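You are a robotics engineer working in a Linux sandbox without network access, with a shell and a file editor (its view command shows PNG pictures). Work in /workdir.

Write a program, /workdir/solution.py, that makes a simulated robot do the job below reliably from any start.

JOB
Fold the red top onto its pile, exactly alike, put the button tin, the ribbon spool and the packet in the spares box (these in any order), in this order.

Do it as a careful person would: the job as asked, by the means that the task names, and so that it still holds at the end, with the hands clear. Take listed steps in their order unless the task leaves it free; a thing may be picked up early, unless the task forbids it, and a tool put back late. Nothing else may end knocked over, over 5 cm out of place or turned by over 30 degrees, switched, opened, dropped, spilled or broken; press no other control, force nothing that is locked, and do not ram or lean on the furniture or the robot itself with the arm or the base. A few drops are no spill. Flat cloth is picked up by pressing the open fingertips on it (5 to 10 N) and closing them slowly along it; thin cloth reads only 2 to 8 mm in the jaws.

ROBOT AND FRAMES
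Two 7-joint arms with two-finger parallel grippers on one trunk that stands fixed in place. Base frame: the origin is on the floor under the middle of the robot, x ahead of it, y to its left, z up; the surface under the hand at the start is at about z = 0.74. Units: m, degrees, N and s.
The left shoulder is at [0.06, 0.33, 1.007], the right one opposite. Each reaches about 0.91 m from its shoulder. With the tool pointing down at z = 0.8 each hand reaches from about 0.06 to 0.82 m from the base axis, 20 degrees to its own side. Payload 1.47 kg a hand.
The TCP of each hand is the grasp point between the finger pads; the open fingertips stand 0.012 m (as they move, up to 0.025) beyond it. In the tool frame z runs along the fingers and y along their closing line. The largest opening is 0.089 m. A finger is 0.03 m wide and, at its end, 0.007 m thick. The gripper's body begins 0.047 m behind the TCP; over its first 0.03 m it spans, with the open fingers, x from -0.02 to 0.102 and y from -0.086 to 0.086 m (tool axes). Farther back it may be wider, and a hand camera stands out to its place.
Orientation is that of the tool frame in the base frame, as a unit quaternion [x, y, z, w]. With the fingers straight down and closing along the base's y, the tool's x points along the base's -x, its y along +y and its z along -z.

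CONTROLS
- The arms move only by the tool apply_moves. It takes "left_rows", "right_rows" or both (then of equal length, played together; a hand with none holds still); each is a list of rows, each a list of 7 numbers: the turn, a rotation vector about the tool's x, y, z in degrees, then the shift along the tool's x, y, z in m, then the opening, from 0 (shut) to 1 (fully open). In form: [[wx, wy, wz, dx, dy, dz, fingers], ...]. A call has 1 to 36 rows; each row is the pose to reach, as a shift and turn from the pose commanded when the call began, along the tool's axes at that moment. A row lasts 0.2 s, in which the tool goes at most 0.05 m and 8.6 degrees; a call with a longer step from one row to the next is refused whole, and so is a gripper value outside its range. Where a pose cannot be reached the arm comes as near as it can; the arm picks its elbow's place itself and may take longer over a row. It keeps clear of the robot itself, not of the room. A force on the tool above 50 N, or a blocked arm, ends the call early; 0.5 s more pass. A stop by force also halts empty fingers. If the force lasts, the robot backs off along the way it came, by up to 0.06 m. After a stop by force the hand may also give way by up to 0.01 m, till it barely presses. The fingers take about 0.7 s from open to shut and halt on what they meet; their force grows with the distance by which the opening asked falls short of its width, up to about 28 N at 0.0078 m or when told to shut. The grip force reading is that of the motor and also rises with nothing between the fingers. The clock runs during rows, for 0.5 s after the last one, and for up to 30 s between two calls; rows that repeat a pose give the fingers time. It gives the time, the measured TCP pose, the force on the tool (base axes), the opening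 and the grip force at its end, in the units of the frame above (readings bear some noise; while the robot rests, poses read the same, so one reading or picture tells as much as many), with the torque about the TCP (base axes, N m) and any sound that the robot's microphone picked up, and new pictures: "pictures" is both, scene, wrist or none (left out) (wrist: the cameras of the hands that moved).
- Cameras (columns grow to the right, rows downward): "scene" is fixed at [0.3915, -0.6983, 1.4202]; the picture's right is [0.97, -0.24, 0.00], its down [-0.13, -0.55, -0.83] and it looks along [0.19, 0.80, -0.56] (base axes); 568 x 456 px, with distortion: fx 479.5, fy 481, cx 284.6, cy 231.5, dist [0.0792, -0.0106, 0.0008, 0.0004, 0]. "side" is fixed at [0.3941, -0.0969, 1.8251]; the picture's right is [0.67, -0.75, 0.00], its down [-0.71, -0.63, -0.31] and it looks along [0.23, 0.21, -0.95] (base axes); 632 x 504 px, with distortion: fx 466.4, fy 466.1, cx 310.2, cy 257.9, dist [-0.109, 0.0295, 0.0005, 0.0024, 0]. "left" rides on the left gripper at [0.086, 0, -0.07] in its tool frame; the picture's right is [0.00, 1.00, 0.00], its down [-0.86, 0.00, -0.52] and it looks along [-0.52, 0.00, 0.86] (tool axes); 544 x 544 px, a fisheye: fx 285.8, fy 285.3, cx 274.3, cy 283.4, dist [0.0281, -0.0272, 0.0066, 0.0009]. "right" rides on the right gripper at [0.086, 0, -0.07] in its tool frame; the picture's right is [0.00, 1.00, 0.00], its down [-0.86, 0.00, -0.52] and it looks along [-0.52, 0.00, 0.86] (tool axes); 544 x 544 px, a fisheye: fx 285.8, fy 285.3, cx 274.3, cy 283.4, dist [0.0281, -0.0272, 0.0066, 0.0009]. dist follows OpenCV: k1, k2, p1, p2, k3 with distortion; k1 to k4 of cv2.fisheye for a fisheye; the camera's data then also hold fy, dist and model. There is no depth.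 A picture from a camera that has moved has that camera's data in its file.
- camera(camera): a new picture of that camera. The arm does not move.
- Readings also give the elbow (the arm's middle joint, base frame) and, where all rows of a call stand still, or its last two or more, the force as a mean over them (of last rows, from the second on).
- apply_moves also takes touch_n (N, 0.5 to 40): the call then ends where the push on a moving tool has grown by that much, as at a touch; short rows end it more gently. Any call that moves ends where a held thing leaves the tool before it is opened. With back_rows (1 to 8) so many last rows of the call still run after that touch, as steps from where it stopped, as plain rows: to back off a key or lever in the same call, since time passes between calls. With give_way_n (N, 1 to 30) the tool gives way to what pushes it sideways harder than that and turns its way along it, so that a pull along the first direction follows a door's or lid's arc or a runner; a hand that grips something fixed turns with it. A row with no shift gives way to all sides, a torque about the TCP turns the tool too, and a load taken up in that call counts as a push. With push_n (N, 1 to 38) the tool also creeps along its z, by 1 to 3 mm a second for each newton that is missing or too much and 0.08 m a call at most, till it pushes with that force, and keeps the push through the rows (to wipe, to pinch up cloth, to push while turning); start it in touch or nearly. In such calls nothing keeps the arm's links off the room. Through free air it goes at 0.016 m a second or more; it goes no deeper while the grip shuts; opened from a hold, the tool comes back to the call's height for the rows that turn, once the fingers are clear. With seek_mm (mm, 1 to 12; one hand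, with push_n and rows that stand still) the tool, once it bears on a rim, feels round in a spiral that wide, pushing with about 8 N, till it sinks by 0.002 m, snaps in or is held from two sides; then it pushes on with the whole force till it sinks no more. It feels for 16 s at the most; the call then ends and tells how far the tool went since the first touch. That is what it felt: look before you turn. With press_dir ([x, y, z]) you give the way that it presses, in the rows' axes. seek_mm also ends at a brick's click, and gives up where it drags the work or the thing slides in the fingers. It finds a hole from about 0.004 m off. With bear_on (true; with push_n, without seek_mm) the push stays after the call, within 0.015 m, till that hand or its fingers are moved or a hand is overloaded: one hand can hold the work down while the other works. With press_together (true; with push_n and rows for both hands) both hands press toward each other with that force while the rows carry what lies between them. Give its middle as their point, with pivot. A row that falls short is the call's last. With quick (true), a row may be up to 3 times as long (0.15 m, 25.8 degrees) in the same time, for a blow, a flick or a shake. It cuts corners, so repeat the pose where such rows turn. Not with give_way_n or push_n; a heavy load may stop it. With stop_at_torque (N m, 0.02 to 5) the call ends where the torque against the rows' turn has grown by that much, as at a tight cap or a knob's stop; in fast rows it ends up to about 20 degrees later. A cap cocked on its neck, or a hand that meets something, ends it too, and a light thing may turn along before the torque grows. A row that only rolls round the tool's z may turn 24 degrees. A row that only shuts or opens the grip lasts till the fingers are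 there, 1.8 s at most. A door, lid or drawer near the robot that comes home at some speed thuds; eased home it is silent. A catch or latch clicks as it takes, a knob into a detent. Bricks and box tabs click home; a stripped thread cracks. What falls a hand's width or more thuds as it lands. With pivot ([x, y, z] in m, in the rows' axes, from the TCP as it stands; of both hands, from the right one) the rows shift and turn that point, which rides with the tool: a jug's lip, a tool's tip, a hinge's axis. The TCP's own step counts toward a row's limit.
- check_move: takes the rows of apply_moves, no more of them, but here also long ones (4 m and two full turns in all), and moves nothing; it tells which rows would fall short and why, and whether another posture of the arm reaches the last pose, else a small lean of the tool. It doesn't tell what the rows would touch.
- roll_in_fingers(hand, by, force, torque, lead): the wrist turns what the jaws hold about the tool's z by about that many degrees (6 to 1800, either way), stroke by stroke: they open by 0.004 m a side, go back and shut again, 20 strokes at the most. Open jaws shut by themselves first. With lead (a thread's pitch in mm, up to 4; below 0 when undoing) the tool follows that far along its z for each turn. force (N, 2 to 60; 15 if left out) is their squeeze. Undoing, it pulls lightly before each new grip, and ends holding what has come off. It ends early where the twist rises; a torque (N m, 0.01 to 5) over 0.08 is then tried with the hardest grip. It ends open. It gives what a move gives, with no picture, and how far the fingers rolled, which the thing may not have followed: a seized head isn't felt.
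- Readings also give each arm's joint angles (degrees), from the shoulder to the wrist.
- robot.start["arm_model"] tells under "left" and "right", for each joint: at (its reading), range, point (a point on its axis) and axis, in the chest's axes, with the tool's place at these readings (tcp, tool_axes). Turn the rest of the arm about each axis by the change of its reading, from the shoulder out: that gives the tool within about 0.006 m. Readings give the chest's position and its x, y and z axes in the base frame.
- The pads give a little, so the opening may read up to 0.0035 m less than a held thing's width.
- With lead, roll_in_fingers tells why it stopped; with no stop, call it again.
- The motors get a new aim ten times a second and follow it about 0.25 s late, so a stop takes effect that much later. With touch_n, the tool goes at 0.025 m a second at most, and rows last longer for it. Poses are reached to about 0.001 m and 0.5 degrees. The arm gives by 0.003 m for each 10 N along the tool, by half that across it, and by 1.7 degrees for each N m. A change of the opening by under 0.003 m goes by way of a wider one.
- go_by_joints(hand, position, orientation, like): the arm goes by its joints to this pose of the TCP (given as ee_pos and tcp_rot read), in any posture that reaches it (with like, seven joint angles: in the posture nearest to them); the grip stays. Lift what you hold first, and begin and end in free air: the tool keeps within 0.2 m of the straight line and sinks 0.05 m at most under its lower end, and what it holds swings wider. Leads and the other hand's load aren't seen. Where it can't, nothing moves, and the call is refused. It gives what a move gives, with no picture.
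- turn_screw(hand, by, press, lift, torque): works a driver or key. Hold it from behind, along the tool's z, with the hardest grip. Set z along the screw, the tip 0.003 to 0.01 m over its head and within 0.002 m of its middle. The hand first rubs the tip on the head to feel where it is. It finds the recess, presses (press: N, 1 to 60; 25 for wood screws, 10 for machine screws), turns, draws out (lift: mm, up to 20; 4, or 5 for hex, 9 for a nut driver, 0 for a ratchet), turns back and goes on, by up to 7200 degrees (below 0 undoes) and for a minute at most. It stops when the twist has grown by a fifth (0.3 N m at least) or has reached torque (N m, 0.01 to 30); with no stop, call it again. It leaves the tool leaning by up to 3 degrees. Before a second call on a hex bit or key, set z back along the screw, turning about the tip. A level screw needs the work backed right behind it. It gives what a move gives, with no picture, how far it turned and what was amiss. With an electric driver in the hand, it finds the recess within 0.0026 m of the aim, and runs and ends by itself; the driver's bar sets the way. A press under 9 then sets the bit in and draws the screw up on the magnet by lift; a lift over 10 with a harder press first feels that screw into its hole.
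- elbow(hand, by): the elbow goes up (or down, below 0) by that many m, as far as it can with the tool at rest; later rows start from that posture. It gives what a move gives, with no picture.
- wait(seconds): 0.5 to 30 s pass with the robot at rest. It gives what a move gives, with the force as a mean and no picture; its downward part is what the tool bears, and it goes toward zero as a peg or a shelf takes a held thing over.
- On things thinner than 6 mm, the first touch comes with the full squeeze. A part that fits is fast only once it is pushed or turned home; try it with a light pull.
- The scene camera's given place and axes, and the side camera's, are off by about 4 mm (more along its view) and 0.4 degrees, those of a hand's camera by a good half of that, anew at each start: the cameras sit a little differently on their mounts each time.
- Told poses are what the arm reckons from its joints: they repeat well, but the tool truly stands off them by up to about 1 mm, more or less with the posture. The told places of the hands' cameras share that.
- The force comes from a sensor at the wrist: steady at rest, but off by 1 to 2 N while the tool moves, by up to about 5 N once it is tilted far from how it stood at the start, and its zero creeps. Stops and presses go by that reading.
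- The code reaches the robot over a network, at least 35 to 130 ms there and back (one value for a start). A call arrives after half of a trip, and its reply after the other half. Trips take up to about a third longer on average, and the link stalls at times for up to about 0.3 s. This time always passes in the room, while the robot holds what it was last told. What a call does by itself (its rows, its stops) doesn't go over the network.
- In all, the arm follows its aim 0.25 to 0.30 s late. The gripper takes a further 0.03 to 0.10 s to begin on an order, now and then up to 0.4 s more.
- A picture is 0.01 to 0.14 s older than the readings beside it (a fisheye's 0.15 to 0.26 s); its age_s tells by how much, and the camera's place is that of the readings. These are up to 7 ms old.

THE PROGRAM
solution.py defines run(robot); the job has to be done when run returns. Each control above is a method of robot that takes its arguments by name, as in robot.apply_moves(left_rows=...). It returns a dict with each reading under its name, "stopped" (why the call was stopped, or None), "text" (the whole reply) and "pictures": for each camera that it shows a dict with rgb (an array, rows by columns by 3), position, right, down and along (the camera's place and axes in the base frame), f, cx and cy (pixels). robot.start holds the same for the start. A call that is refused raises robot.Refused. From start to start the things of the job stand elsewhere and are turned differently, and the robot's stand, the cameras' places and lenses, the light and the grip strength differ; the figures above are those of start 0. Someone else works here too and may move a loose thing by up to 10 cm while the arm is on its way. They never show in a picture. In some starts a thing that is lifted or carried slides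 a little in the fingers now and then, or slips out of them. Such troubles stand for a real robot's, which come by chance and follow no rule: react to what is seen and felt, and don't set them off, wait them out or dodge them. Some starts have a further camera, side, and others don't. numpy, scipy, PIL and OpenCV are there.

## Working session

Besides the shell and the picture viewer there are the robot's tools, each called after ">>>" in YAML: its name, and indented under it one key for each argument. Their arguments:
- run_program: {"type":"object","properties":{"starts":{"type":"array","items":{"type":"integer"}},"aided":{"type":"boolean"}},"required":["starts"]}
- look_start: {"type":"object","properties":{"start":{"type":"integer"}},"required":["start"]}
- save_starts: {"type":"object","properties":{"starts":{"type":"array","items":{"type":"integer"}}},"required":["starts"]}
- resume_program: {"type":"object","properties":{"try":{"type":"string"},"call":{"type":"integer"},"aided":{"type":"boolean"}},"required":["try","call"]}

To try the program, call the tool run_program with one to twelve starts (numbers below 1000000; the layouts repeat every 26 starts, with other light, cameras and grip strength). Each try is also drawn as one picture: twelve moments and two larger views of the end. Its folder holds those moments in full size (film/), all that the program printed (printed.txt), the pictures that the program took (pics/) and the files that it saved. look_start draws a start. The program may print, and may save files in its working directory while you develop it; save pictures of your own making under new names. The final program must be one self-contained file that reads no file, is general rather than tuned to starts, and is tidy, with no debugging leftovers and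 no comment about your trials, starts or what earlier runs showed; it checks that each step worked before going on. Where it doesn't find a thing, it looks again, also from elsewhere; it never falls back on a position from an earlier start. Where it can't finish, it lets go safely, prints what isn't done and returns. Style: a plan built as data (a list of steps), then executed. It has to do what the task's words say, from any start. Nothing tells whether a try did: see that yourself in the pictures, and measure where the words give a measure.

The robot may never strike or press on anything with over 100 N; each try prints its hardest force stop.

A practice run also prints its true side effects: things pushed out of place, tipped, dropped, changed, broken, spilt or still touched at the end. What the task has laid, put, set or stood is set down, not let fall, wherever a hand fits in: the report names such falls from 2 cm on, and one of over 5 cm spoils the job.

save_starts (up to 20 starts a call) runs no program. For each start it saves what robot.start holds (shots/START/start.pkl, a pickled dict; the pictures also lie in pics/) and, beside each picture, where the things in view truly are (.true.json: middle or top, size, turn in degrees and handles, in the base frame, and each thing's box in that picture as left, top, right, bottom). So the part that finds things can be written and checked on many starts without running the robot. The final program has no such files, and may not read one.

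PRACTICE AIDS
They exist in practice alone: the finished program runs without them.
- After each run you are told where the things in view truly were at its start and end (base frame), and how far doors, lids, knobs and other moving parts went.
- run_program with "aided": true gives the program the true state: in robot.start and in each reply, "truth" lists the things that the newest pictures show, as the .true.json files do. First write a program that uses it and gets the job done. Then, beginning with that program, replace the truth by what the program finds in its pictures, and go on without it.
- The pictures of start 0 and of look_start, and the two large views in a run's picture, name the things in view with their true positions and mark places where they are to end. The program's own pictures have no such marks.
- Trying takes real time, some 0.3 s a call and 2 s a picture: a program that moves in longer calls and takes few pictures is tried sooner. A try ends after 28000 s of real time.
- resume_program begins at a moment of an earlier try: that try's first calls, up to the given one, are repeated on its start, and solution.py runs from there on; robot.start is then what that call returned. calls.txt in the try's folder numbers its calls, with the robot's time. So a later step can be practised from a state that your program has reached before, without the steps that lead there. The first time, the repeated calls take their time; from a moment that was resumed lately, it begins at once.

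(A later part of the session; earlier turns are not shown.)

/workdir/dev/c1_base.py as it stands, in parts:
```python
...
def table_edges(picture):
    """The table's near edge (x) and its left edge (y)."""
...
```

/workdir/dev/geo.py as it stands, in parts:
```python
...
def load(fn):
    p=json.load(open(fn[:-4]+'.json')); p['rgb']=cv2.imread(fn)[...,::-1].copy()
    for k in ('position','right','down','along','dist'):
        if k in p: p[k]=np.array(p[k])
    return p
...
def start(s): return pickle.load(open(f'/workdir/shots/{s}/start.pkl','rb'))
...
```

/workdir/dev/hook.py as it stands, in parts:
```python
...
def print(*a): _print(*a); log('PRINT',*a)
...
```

View /workdir/dev/a.png

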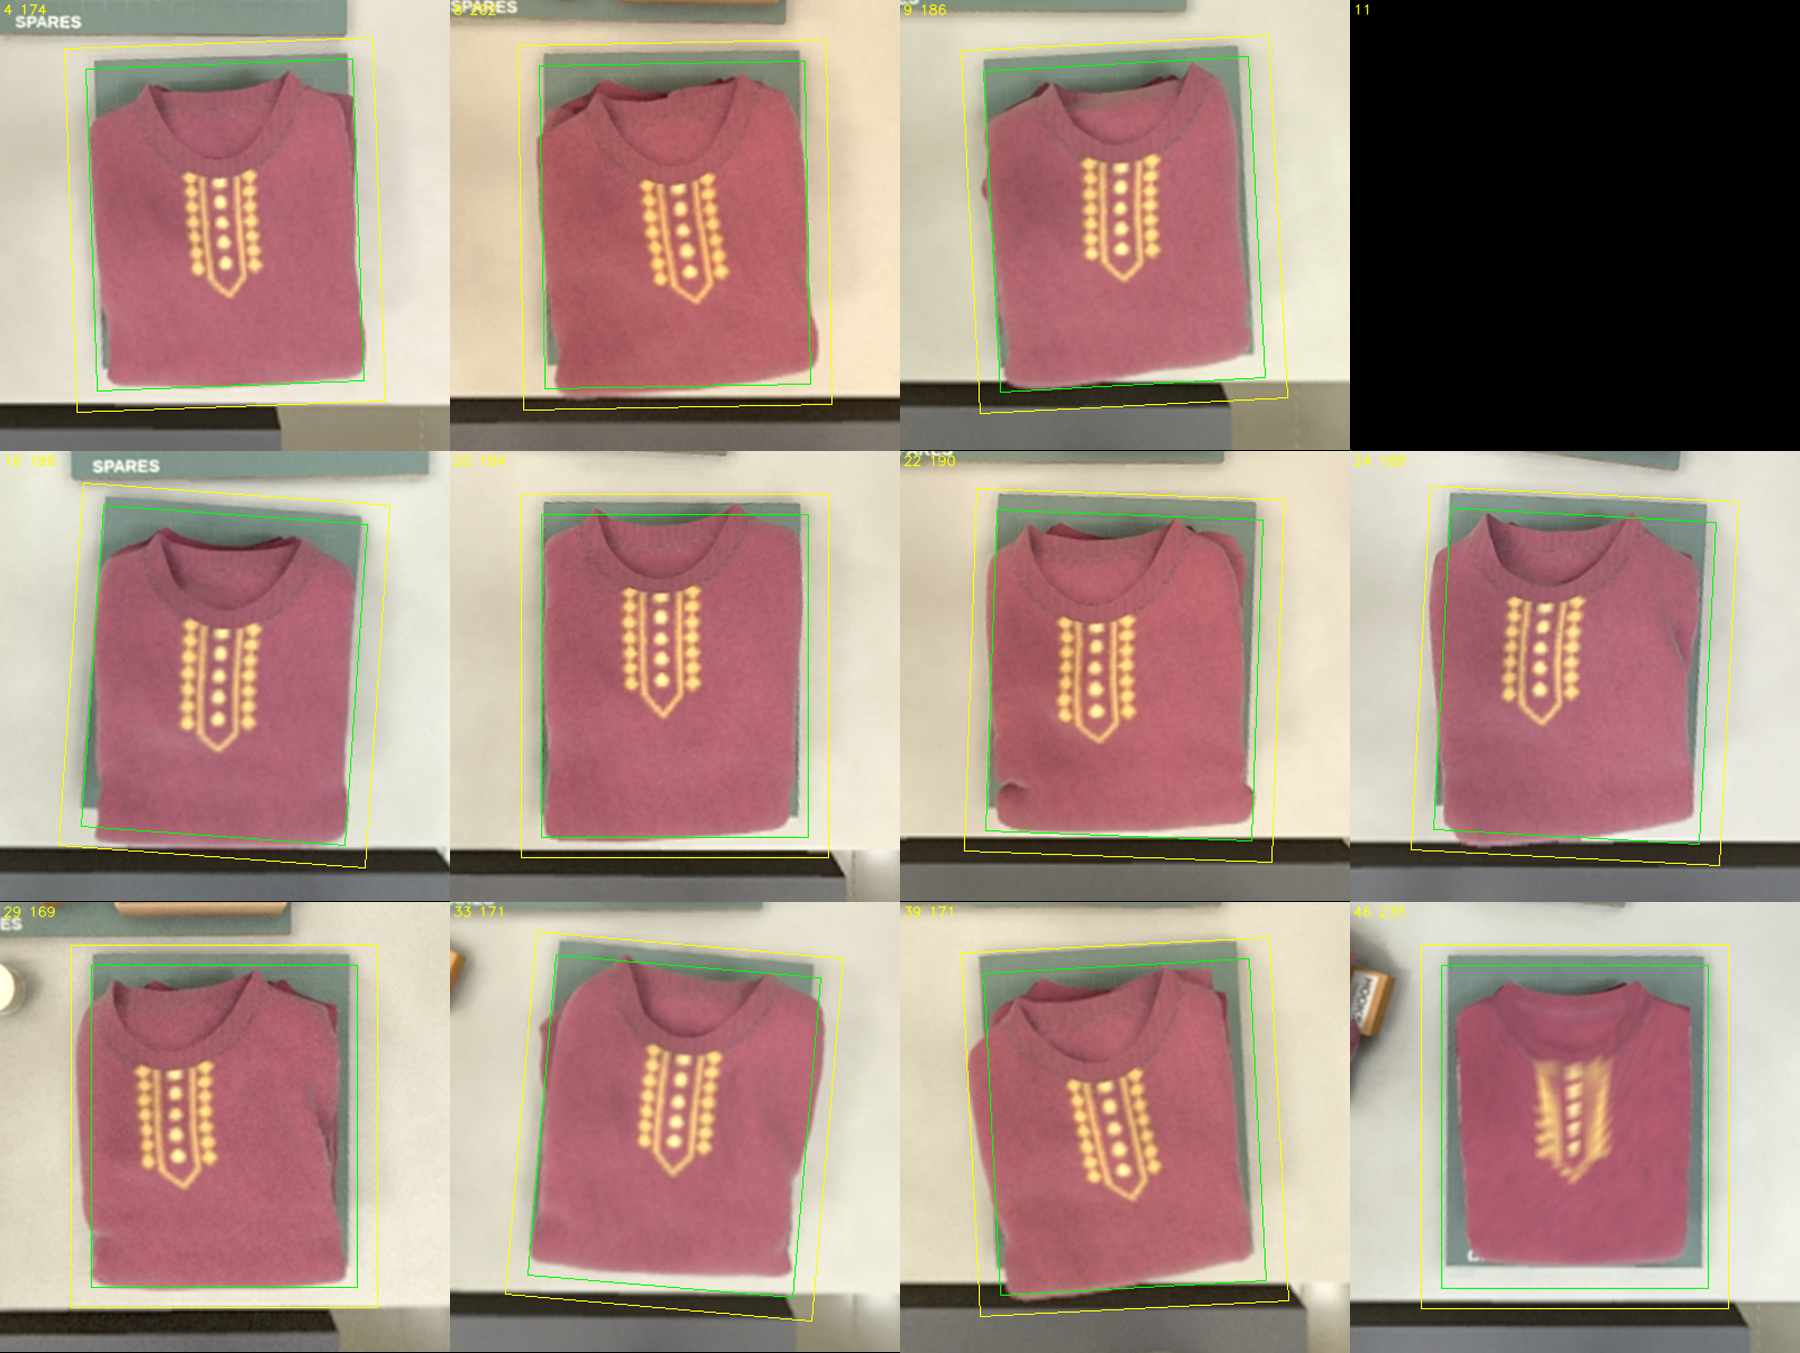

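View /workdir/dev/b.png

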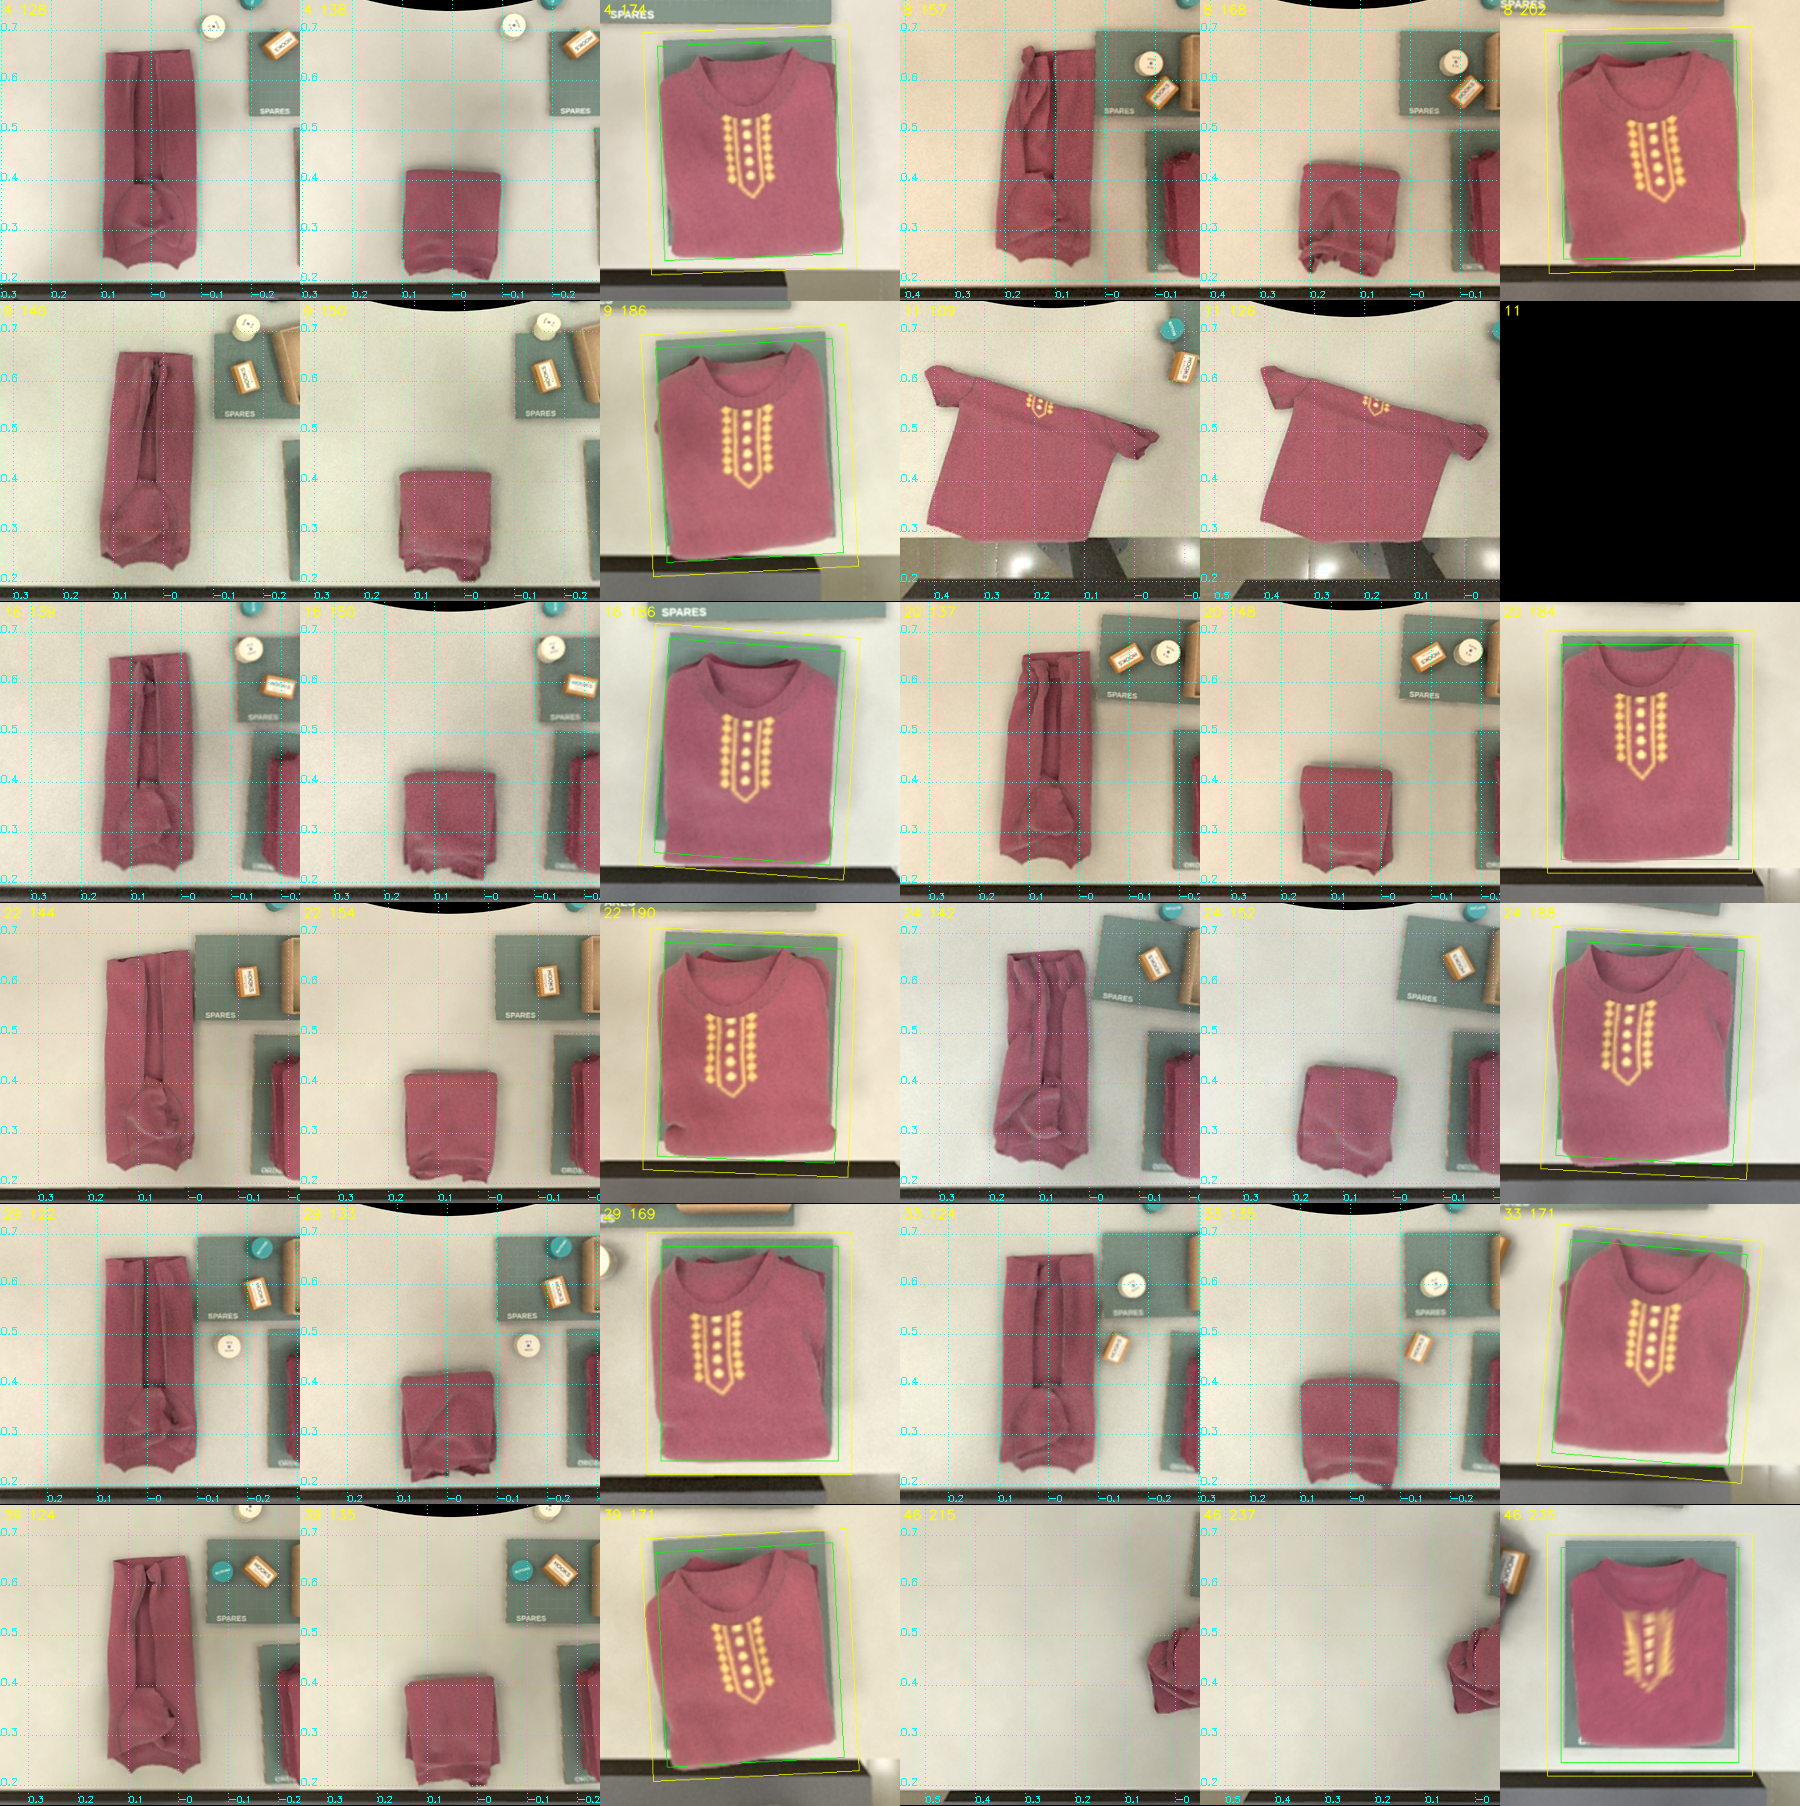

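View /workdir/runs/030_start46/film.png

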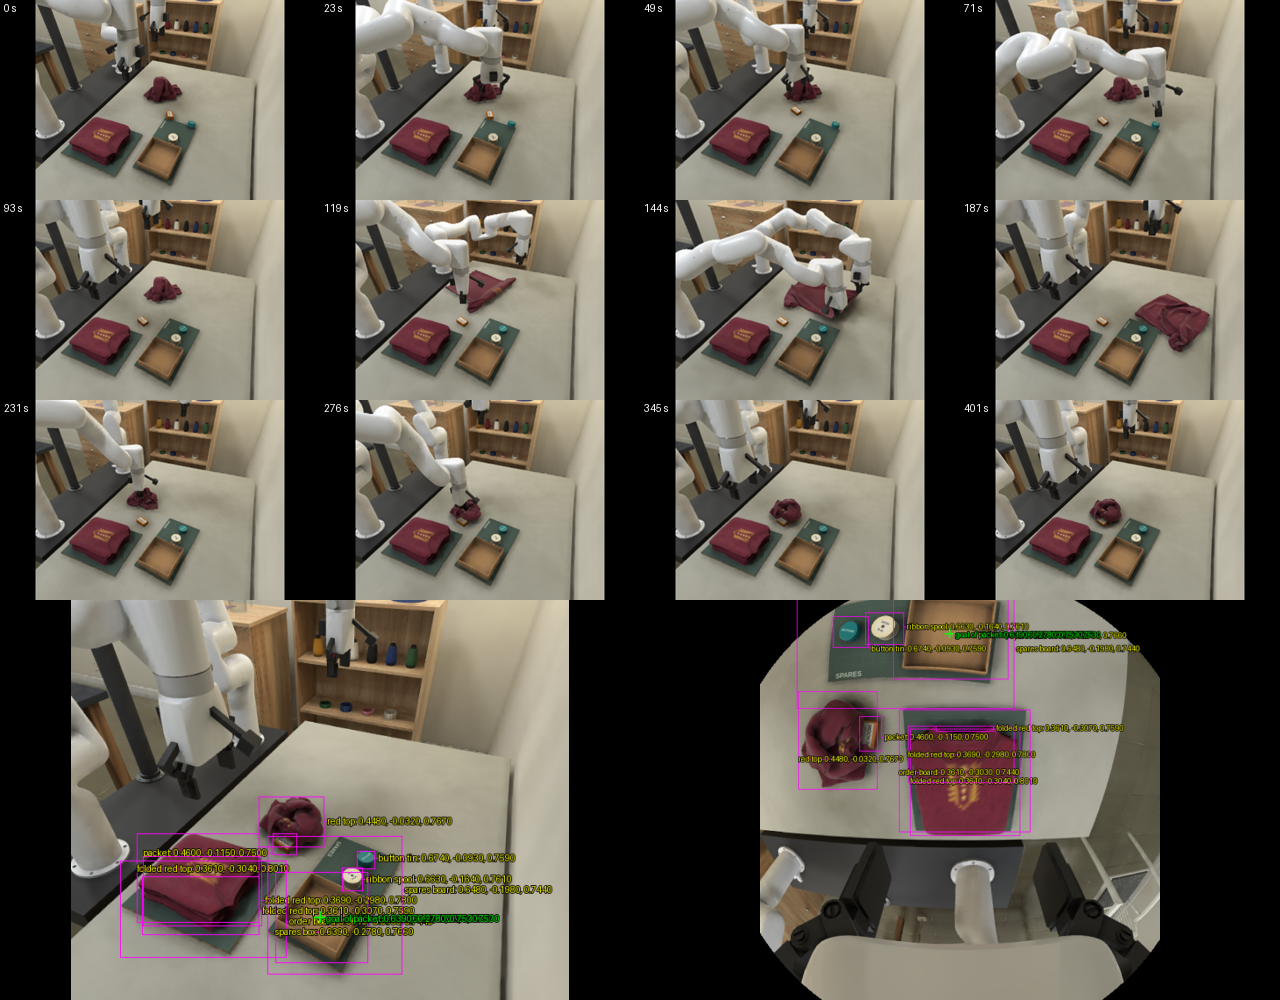

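```bash
cd /workdir/dev; cut -c1-220 ../runs/030_start11/log.txt | grep -v 'find\|tin 0\|cket '; for s in 22 24 29 4; do echo == $s; grep -A1 'side\]\|packet\]\|middle\]\|\[end' ../runs/030_start$s/log.txt | cut -c1-230 | tail -14; done; W=300 python show.py 030 0,1,2,3,4,5 4,46,11,29,22,24
```

```text
11
[pile] 12/25 [0.47, -0.3] 2.291 [0.217, 0.183] 0.802 0.926
[lane] 14/30 0.208 0.582 [0.255, 0.28] -16.699
   top [[0.486,0.084,0.741],[0.486,0.157,0.741],[0.594,0.201,0.741],[0.407,0.117,0.741]] neck [0.522, 0.244, 0.745] open 0.2 z 0.851
[ready] 29/63 [-20.5, -47.4, 36.0, 153.8, 38.5, 52.4, -32.0]
   top [[0.486,0.084,0.741],[0.486,0.157,0.741],[0.594,0.201,0.741],[0.407,0.117,0.741]] neck [0.522, 0.244, 0.745] open 0.2 z 0.851
[shut] 36/178 l:[0.412,0.133,0.748] y158 l[19,-8] Fz6 w4.0 j166 r:[0.575,0.212,0.75] y101 l[-5,28] Fz6 w2.5 j8
[taut] 46/409 l:[0.49,0.462,1.14] y43 l[0,0] Fz-0 w4.0 j-12 r:[0.35,-0.001,1.14] y203 l[0,0] Fz-0 w2.9 j15 0.242 0.3 3.5 scene
   top [[0.455,0.352,0.848],[0.357,0.081,0.856],[0.362,0.009,1.134],[0.482,0.456,1.129]] neck [0.434, 0.234, 1.06] open 0.19 z 1.154
[release] 51/499 l:[0.613,0.421,0.748] y43 l[0,0] Fz2 w4.0 j-8 r:[0.476,-0.035,0.748] y203 l[0,0] Fz2 w2.9 j12
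[spread] 60/562 [0.549, 0.025] 127.673 0.458 0.134
   top [[0.304,0.413,0.743],[0.261,0.118,0.69],[0.478,-0.017,0.746],[0.603,0.411,0.751]] neck [0.493, 0.216, 0.742] open 0.71 z 0.772
TROUBLE check failed: spread the top out
[ready] 73/586 [-19.4, 21.9, -1.0, 87.1, 0.3, 71.0, -37.1]
   top [[0.304,0.413,0.743],[0.261,0.118,0.69],[0.478,-0.017,0.746],[0.603,0.411,0.751]] neck [0.493, 0.216, 0.742] open 0.71 z 0.772
[shut] 77/669 l:[0.599,0.405,0.746] y163 l[0,0] Fz5 w3.6 j2 r:[0.477,0.006,0.746] y164 l[1,0] Fz8 w3.6 j5
[taut] 85/867 l:[0.486,0.451,1.14] y163 l[0,0] Fz-0 w3.2 j-2 r:[0.354,0.01,1.14] y163 l[0,0] Fz-0 w3.6 j11 0.23 0.4 3.0 scene
   top [[0.444,0.361,0.849],[0.363,0.077,0.854],[0.367,0.007,1.134],[0.492,0.45,1.133]] neck [0.451, 0.222, 1.04] open 0.21 z 1.152
[release] 90/987 l:[0.61,0.41,0.748] y163 l[0,0] Fz2 w3.2 j-2 r:[0.48,-0.023,0.748] y163 l[0,0] Fz4 w3.6 j5
[spread] 98/1038 [0.564, 0.026] 131.038 0.455 0.133
   top [[0.306,0.407,0.742],[0.265,0.111,0.689],[0.49,-0.027,0.743],[0.607,0.402,0.746]] neck [0.487, 0.208, 0.742] open 0.73 z 0.768
TROUBLE check failed: spread the top out
[ready] 109/1060 [-20.4, 21.4, 0.9, 87.9, -0.3, 70.8, -36.0]
   top [[0.306,0.407,0.742],[0.265,0.111,0.689],[0.49,-0.027,0.743],[0.607,0.402,0.746]] neck [0.487, 0.208, 0.742] open 0.73 z 0.768
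[shut] 114/1147 l:[0.599,0.401,0.744] y163 l[0,0] Fz5 w3.2 j3 r:[0.487,-0.005,0.745] y163 l[0,0] Fz5 w4.4 j5
[taut] 123/1340 l:[0.486,0.451,1.14] y163 l[0,0] Fz0 w3.2 j-1 r:[0.354,0.01,1.14] y163 l[0,0] Fz-0 w4.4 j11 0.23 0.4 4.4 scene
   top [[0.443,0.35,0.853],[0.349,0.07,0.864],[0.375,0.005,1.145],[0.493,0.448,1.133]] neck [0.44, 0.219, 1.045] open 0.2 z 1.155
[release] 128/1447 l:[0.61,0.41,0.748] y163 l[0,0] Fz2 w3.2 j1 r:[0.48,-0.023,0.748] y163 l[0,0] Fz2 w4.4 j6
[spread] 134/1506 [0.562, 0.036] 132.879 0.439 0.139
   top [[0.314,0.405,0.742],[0.267,0.109,0.687],[0.495,-0.042,0.75],[0.615,0.4,0.741]] neck [0.482, 0.203, 0.742] open 0.71 z 0.768
[page] 134/1506 0.315 0.6
[shut] 145/1573 l:[0.409,0.384,0.744] y223 l[-8,-8] Fz4 w0.0 j1 r:[0.285,0.151,0.743] y43 l[8,9] Fz7 w0.0 j118
[release] 145/1573 l:[0.409,0.384,0.744] y223 l[-8,-8] Fz4 w0.0 j1 r:[0.285,0.151,0.743] y43 l[8,9] Fz7 w0.0 j118
PRINT turn it face down: the fingers caught too little cloth
[turned] 157/1656 [0.254, 0.271] -25.515 0.339 0.007 0.19 0.143 0.188
   top [[0.316,0.411,0.742],[0.268,0.121,0.678],[0.493,-0.041,0.751],[0.615,0.4,0.741]] neck [0.482, 0.203, 0.742] open 0.71 z 0.769
TROUBLE check failed: turn it face down
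[spread] 159/1661 [0.557, 0.004] 127.303 0.471 0.12
   top [[0.316,0.411,0.742],[0.268,0.121,0.678],[0.493,-0.041,0.751],[0.615,0.4,0.741]] neck [0.482, 0.203, 0.742] open 0.71 z 0.769
TROUBLE check failed: spread the top out
[ready] 170/1684 [-18.1, 20.5, -0.8, 89.1, 0.2, 70.4, -35.5]
   top [[0.316,0.411,0.742],[0.268,0.121,0.678],[0.493,-0.041,0.751],[0.615,0.4,0.741]] neck [0.482, 0.203, 0.742] open 0.71 z 0.769
[shut] 175/1777 l:[0.598,0.383,0.743] y163 l[0,0] Fz5 w3.2 j3 r:[0.478,-0.002,0.745] y163 l[0,0] Fz7 w6.1 j6
[taut] 181/1921 l:[0.484,0.445,1.14] y163 l[0,0] Fz-0 w3.6 j-2 r:[0.356,0.016,1.14] y163 l[0,0] Fz-0 w4.0 j12 0.224 0.6 4.8 scene
   top [[0.442,0.352,0.86],[0.35,0.073,0.865],[0.382,-0.001,1.148],[0.495,0.439,1.134]] neck [0.429, 0.217, 1.038] open 0.2 z 1.158
[release] 186/2054 l:[0.608,0.404,0.748] y163 l[0,0] Fz1 w3.2 j-2 r:[0.481,-0.018,0.748] y163 l[0,0] Fz1 w4.0 j6
[spread] 192/2118 [0.569, 0.031] 133.601 0.441 0.135
   top [[0.322,0.406,0.742],[0.269,0.112,0.683],[0.505,-0.044,0.751],[0.617,0.387,0.741]] neck [0.473, 0.195, 0.742] open 0.71 z 0.762
TROUBLE check failed: spread the top out
PRINT Not done: spread the top out; turn it face down; draw it near; smooth it; fold in the right side; bring in the right corner; slide the top to the middle; fold in the left side; bring in the left corner; fold the to
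== 22
--
[side] 240/1940 [0.229, 0.075] 0.778 [0.0, 0.011] [[0.086, 0.087, 0.086, 0.089, 0.086], [0.086, 0.085, 0.086, 0.081, 0.08]]
   top [[0.642,0.1,0.754],[0.656,0.045,0.752],[0.352,0.094,0.76],[0.328,0.037,0.762]] neck [0.235, 0.074, 0.742] open 0.5 z 0.772
[side] 241/1945 [0.231, 0.075] 0.747 [0.0, 0.011] [[0.086, 0.087, 0.086, 0.087, 0.086], [0.086, 0.085, 0.086, 0.081, 0.082]]
   top [[0.642,0.1,0.754],[0.656,0.045,0.752],[0.352,0.094,0.76],[0.328,0.037,0.762]] neck [0.235, 0.074, 0.742] open 0.5 z 0.772
--
[packet] 268/2218 0.19 0.211 -1.007 0.176
[shut] 279/2350 l:[0.377,0.141,0.751] y270 l[-6,-12] Fz8 w8.7 j7 r:[0.379,0.01,0.75] y90 l[-5,12] Fz8 w8.4 j18
--
[end] 296/2655 scene 0.034 615
   top [[0.442,-0.231,0.822],[0.454,-0.294,0.817],[0.337,-0.222,0.824],[0.363,-0.283,0.825]] neck [0.448, -0.232, 0.821] open 0.26 z 0.843
--
[end] 313/2735 scene 0.03 622
   top [[0.442,-0.232,0.822],[0.454,-0.294,0.817],[0.336,-0.222,0.823],[0.362,-0.284,0.823]] neck [0.448, -0.232, 0.82] open 0.26 z 0.843
== 24
--
[side] 240/2136 [0.238, 0.104] -5.301 [-0.006, 0.007] [[0.092, 0.088, 0.081, 0.07, 0.06], [0.09, 0.087, 0.082, 0.083, 0.094]]
   top [[0.649,0.105,0.754],[0.644,0.05,0.763],[0.341,0.12,0.747],[0.31,0.069,0.768]] neck [0.24, 0.101, 0.743] open 0.48 z 0.782
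[side] 241/2140 [0.238, 0.104] -5.028 [-0.006, 0.007] [[0.092, 0.088, 0.081, 0.073, 0.061], [0.09, 0.087, 0.081, 0.084, 0.093]]
   top [[0.649,0.105,0.754],[0.644,0.05,0.763],[0.341,0.12,0.747],[0.31,0.069,0.768]] neck [0.24, 0.101, 0.743] open 0.48 z 0.782
--
[packet] 266/2376 0.192 0.207 -0.25 0.177
[shut] 277/2482 l:[0.392,0.152,0.748] y265 l[-7,-12] Fz7 w9.9 j6 r:[0.382,0.023,0.75] y85 l[-4,13] Fz7 w8.5 j19
--
[end] 298/2663 scene 0.04 565
   top [[0.409,-0.225,0.817],[0.416,-0.297,0.818],[0.365,-0.203,0.841],[0.395,-0.253,0.829]] neck [0.459, -0.221, 0.813] open 0.27 z 0.852
--
[end] 314/2723 scene 0.034 582
   top [[0.41,-0.227,0.816],[0.416,-0.298,0.816],[0.365,-0.203,0.827],[0.396,-0.254,0.826]] neck [0.46, -0.221, 0.813] open 0.28 z 0.85
== 29
--
[side] 190/1734 [0.229, -0.007] 0.93 [0.008, 0.01] [[0.09, 0.087, 0.087, 0.086, 0.083], [0.09, 0.087, 0.086, 0.084, 0.081]]
   top [[0.649,0.011,0.755],[0.641,-0.017,0.756],[0.346,0.009,0.753],[0.323,-0.037,0.77]] neck [0.23, -0.001, 0.742] open 0.51 z 0.782
[side] 191/1737 [0.229, -0.006] 0.765 [0.008, 0.01] [[0.091, 0.087, 0.087, 0.086, 0.083], [0.09, 0.087, 0.086, 0.084, 0.081]]
   top [[0.649,0.011,0.755],[0.641,-0.017,0.756],[0.346,0.009,0.753],[0.323,-0.037,0.77]] neck [0.23, -0.001, 0.742] open 0.51 z 0.782
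--
[packet] 216/1976 0.193 0.21 -0.28 0.178
[shut] 226/2080 l:[0.376,0.065,0.749] y271 l[-6,-12] Fz7 w8.0 j16 r:[0.382,-0.066,0.75] y90 l[-5,12] Fz7 w8.3 j25
--
[end] 243/2442 scene 0.034 582
   top [[0.456,-0.333,0.822],[0.444,-0.388,0.82],[0.356,-0.332,0.826],[0.39,-0.385,0.829]] neck [0.467, -0.333, 0.814] open 0.27 z 0.851
--
[end] 259/2548 scene 0.03 599
   top [[0.457,-0.333,0.821],[0.446,-0.389,0.82],[0.356,-0.332,0.824],[0.392,-0.386,0.822]] neck [0.468, -0.333, 0.814] open 0.27 z 0.849
== 4
--
[side] 208/2000 [0.23, 0.005] -0.544 [-0.004, 0.011] [[0.09, 0.09, 0.089, 0.088, 0.083], [0.09, 0.09, 0.089, 0.088, 0.089]]
   top [[0.643,0.022,0.754],[0.65,-0.018,0.753],[0.332,0.046,0.747],[0.313,-0.036,0.765]] neck [0.228, -0.006, 0.742] open 0.54 z 0.77
[side] 209/2005 [0.229, 0.005] -0.665 [-0.004, 0.011] [[0.09, 0.089, 0.088, 0.087, 0.082], [0.09, 0.091, 0.09, 0.089, 0.09]]
   top [[0.643,0.022,0.754],[0.65,-0.018,0.753],[0.332,0.046,0.747],[0.313,-0.036,0.765]] neck [0.228, -0.006, 0.742] open 0.54 z 0.77
--
[packet] 235/2294 0.191 0.211 -0.555 0.182
[shut] 247/2428 l:[0.376,0.068,0.749] y269 l[-6,-12] Fz9 w9.1 j18 r:[0.375,-0.067,0.751] y89 l[-5,12] Fz8 w9.1 j27
--
[end] 267/2718 scene 0.034 582
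   top [[0.453,-0.38,0.823],[0.466,-0.458,0.82],[0.354,-0.368,0.831],[0.387,-0.446,0.826]] neck [0.464, -0.407, 0.818] open 0.28 z 0.841
--
[end] 285/2795 scene 0.03 598
   top [[0.453,-0.381,0.822],[0.467,-0.459,0.82],[0.355,-0.368,0.83],[0.389,-0.448,0.822]] neck [0.465, -0.407, 0.816] open 0.28 z 0.841
```

View /workdir/dev/a.png

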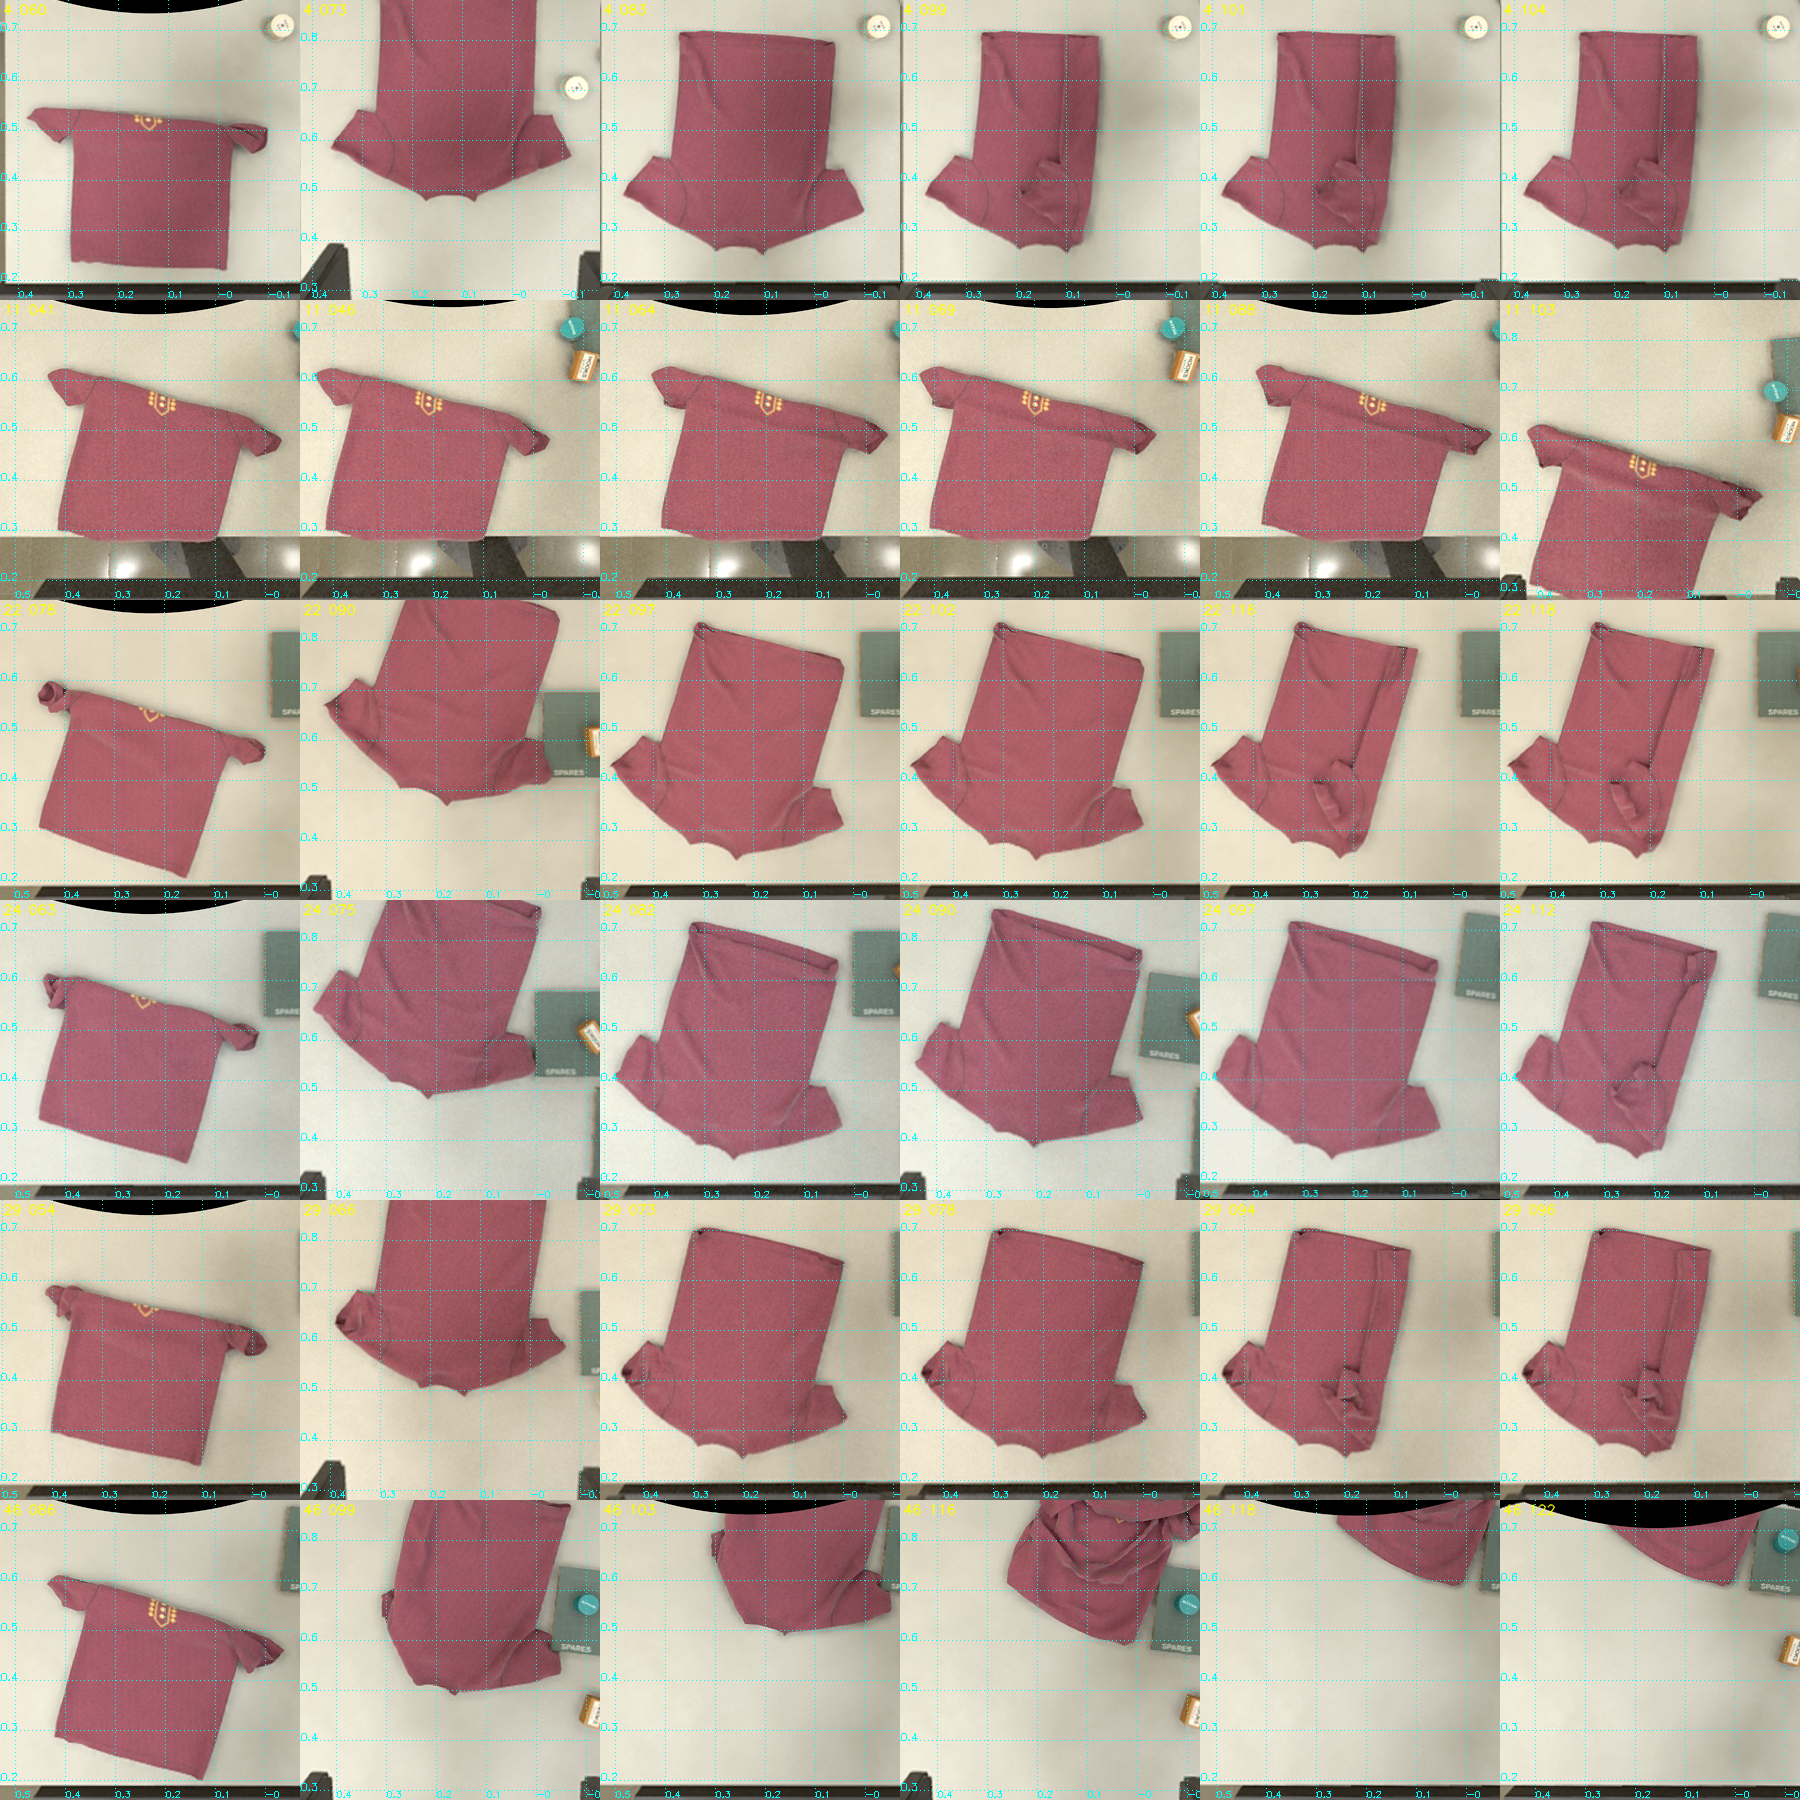

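```bash
cd /workdir/dev; cat lib.py | head -30; cat t_board.py; cat piles.py | head -5; cat > t_edge.py <<'E'
import glob,json,re,sys,pickle
import numpy as np
from geo import load
exec(open('c1_base.py').read())
R={}
for d in sorted(glob.glob('/workdir/runs/0[12-9]*_start*')):
    s=int(re.search(r'start(\d+)',d).group(1))
    for f in sorted(glob.glob(d+'/pics/*_left.json'))[1:4]:
        p=np.array(json.load(open(f))['position'])
        if np.linalg.norm(p[:2]-(0.536,0.25))<0.012 and p[2]>1.21:
            pic=load(f[:-4]+'png'); n,l=table_edges(pic); R.setdefault(s%26,[]).append(f'{n*1000:.0f}/{l*1000:.0f}'); break
for k in sorted(R): print(k,*R[k])
E
python t_edge.py
```

```text
import math, time, json, pickle
import numpy as np, cv2
from scipy.spatial.transform import Rotation as Rot
HANDS=('left','right')
DOWN=Rot.from_quat([0,1,0,0])
TZ=0.74
def log(*a):
    with open('log.txt','a') as f: print(*a,file=f)
def unit(deg): return np.array([math.cos(math.radians(deg)),math.sin(math.radians(deg))])
def heading(v): return math.degrees(math.atan2(v[1],v[0]))
def orient(yaw=0.0,lean=0.0,toward=0.0): return turn_of(yaw,lean*unit(toward))
def turn_of(yaw,lean):
    return Rot.from_rotvec([lean[1],-lean[0],0],degrees=True)*Rot.from_euler('z',yaw,degrees=True)*DOWN
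def tip(g):
    y=0.035465-(1-g)*0.0445
    return 0.012+math.sqrt(0.055**2-y*y)-0.042039
# state: x,y,z of the fingertips, yaw, lean x, lean y, grip
def tcp(s):
    r=turn_of(s[3],s[4:6]); return s[:3]-r.apply([0,0,0.024]),r
def W(p=None,yaw=None,lean=None,g=None):
    s=np.full(7,np.nan)
    if p is not None: s[:3]=[np.nan if v is None else v for v in p]
    if yaw is not None: s[3]=yaw
    if lean is not None: s[4:6]=lean
    if g is not None: s[6]=g
    return s
class Off(Exception): pass
class Arms:
    def __init__(s,robot):
        s.robot=robot; s.last=robot.start; s.s={}; s.t0=time.time(); s.truth=robot.start.get('truth')
import re
from geo import *
G={}; exec(open('c1_base.py').read(),G)
for d in sorted(glob.glob('/workdir/runs/02[3-7]_start*')):
    s=int(re.search(r'start(\d+)',d).group(1))
    l=[f for f in sorted(glob.glob(d+'/pics/*_left.png'))[1:] if json.load(open(f[:-3]+'json'))['position'][2]>1.21]
    b=things(s).get('spares board')
    if len(l)>6: print(s%26,[round(float(G['board_edge'](load(f))),3) for f in l[-4:-2]],b and round(b['centre'][1]+0.16+0.085*abs(np.sin(np.radians(b['yaw']+90))),3),end=' | ')
PILES={0: [0.36, -0.321, -90.0], 1: [0.348, -0.272, -91.0], 2: [0.353, -0.352, -92.0], 3: [0.368, -0.356, -90.0], 4: [0.365, -0.411, -88.0], 5: [0.351, -0.345, -91.0], 6: [0.356, -0.426, -89.0], 7: [0.356, -0.349, -95.0], 8: [0.36, -0.203, -89.0], 9: [0.348, -0.36, -87.0], 10: [0.357, -0.333, -95.0], 11: [0.468, -0.305, -89.0], 12: [0.354, -0.428, -91.0], 13: [0.349, -0.29, -87.0], 14: [0.36, -0.397, -85.0], 15: [0.407, -0.38, -96.0], 16: [0.357, -0.248, -94.0], 17: [0.356, -0.35, -96.0], 18: [0.354, -0.312, -89.0], 19: [0.366, -0.332, -87.0], 20: [0.361, -0.304, -90.0], 21: [0.347, -0.366, -89.0], 22: [0.353, -0.245, -92.0], 23: [0.347, -0.351, -90.0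], 24: [0.357,-0.23,-93.0], 25: [0.35, -0.323, -86.0]}
0 190/528 190/525
1 184/528 190/525 190/528 190/528
2 187/525 187/525 187/525 190/534 190/534 190/534 190/534 190/534 190/534 190/534 190/534 187/525
3 190/525 190/528 190/525 190/525 190/525 190/525 190/525 190/525 190/525 190/525 190/525 196/531 190/525 190/525 190/525
4 193/429 193/429 187/432 187/432 190/432 187/432 187/432 187/432 187/429 187/432 193/429
5 190/525 190/525 190/525 190/525 190/528 190/528 190/528 190/528 190/528 190/528 190/525 190/522
6 187/429 187/429 187/429 187/426 196/429 196/429 196/429 196/429 196/429 196/429 196/429 190/426
7 190/528 190/528 187/528 196/519 190/519 190/519 187/528
8 187/633 190/624 187/627 190/624 190/624 187/633
9 190/525 190/525 190/522 187/528 190/522 190/522 187/525
10 187/528 187/528 187/528 187/528 190/531 190/531 190/531 190/531 190/531 190/531 190/531 190/531
11 205/582 286/573 286/573 286/573 286/573 286/573 286/573 292/576 286/573 286/573 208/582
12 187/429 187/429 190/429 190/429 190/429 190/429 190/429 190/429 190/429 193/423 190/429 190/429
13 187/579 187/579 187/579 190/579 193/579 193/579 187/579
14 187/477 187/477 187/477 193/477 193/477 193/477 193/477 193/477 193/477 193/477 193/477
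15 205/426 211/429 211/429 211/429 211/429 208/426
16 187/528 187/528 187/528 187/528 190/525
17 187/477 190/477 190/477
18 190/528 190/531 190/531
19 184/528 184/528 184/528 184/528 196/525 196/525 196/525 196/525 196/525 196/525 196/525
20 190/579 190/579 193/573 193/573 193/573 190/579
21 187/528
22 187/627 187/627 187/627 187/627 187/627
23 187/522 190/522
24 193/630 193/630 190/630 190/630 190/630 190/630 190/630
25 187/531 187/531
```

```bash
cd /workdir/dev; W=300 python show.py 030 S; W=300 O=b python show.py 027 S; python -c "
import cv2,numpy as np
cv2.imwrite('a.png',np.vstack([cv2.imread('a.png'),cv2.imread('b.png')]))"
```

```text
(no output)
```

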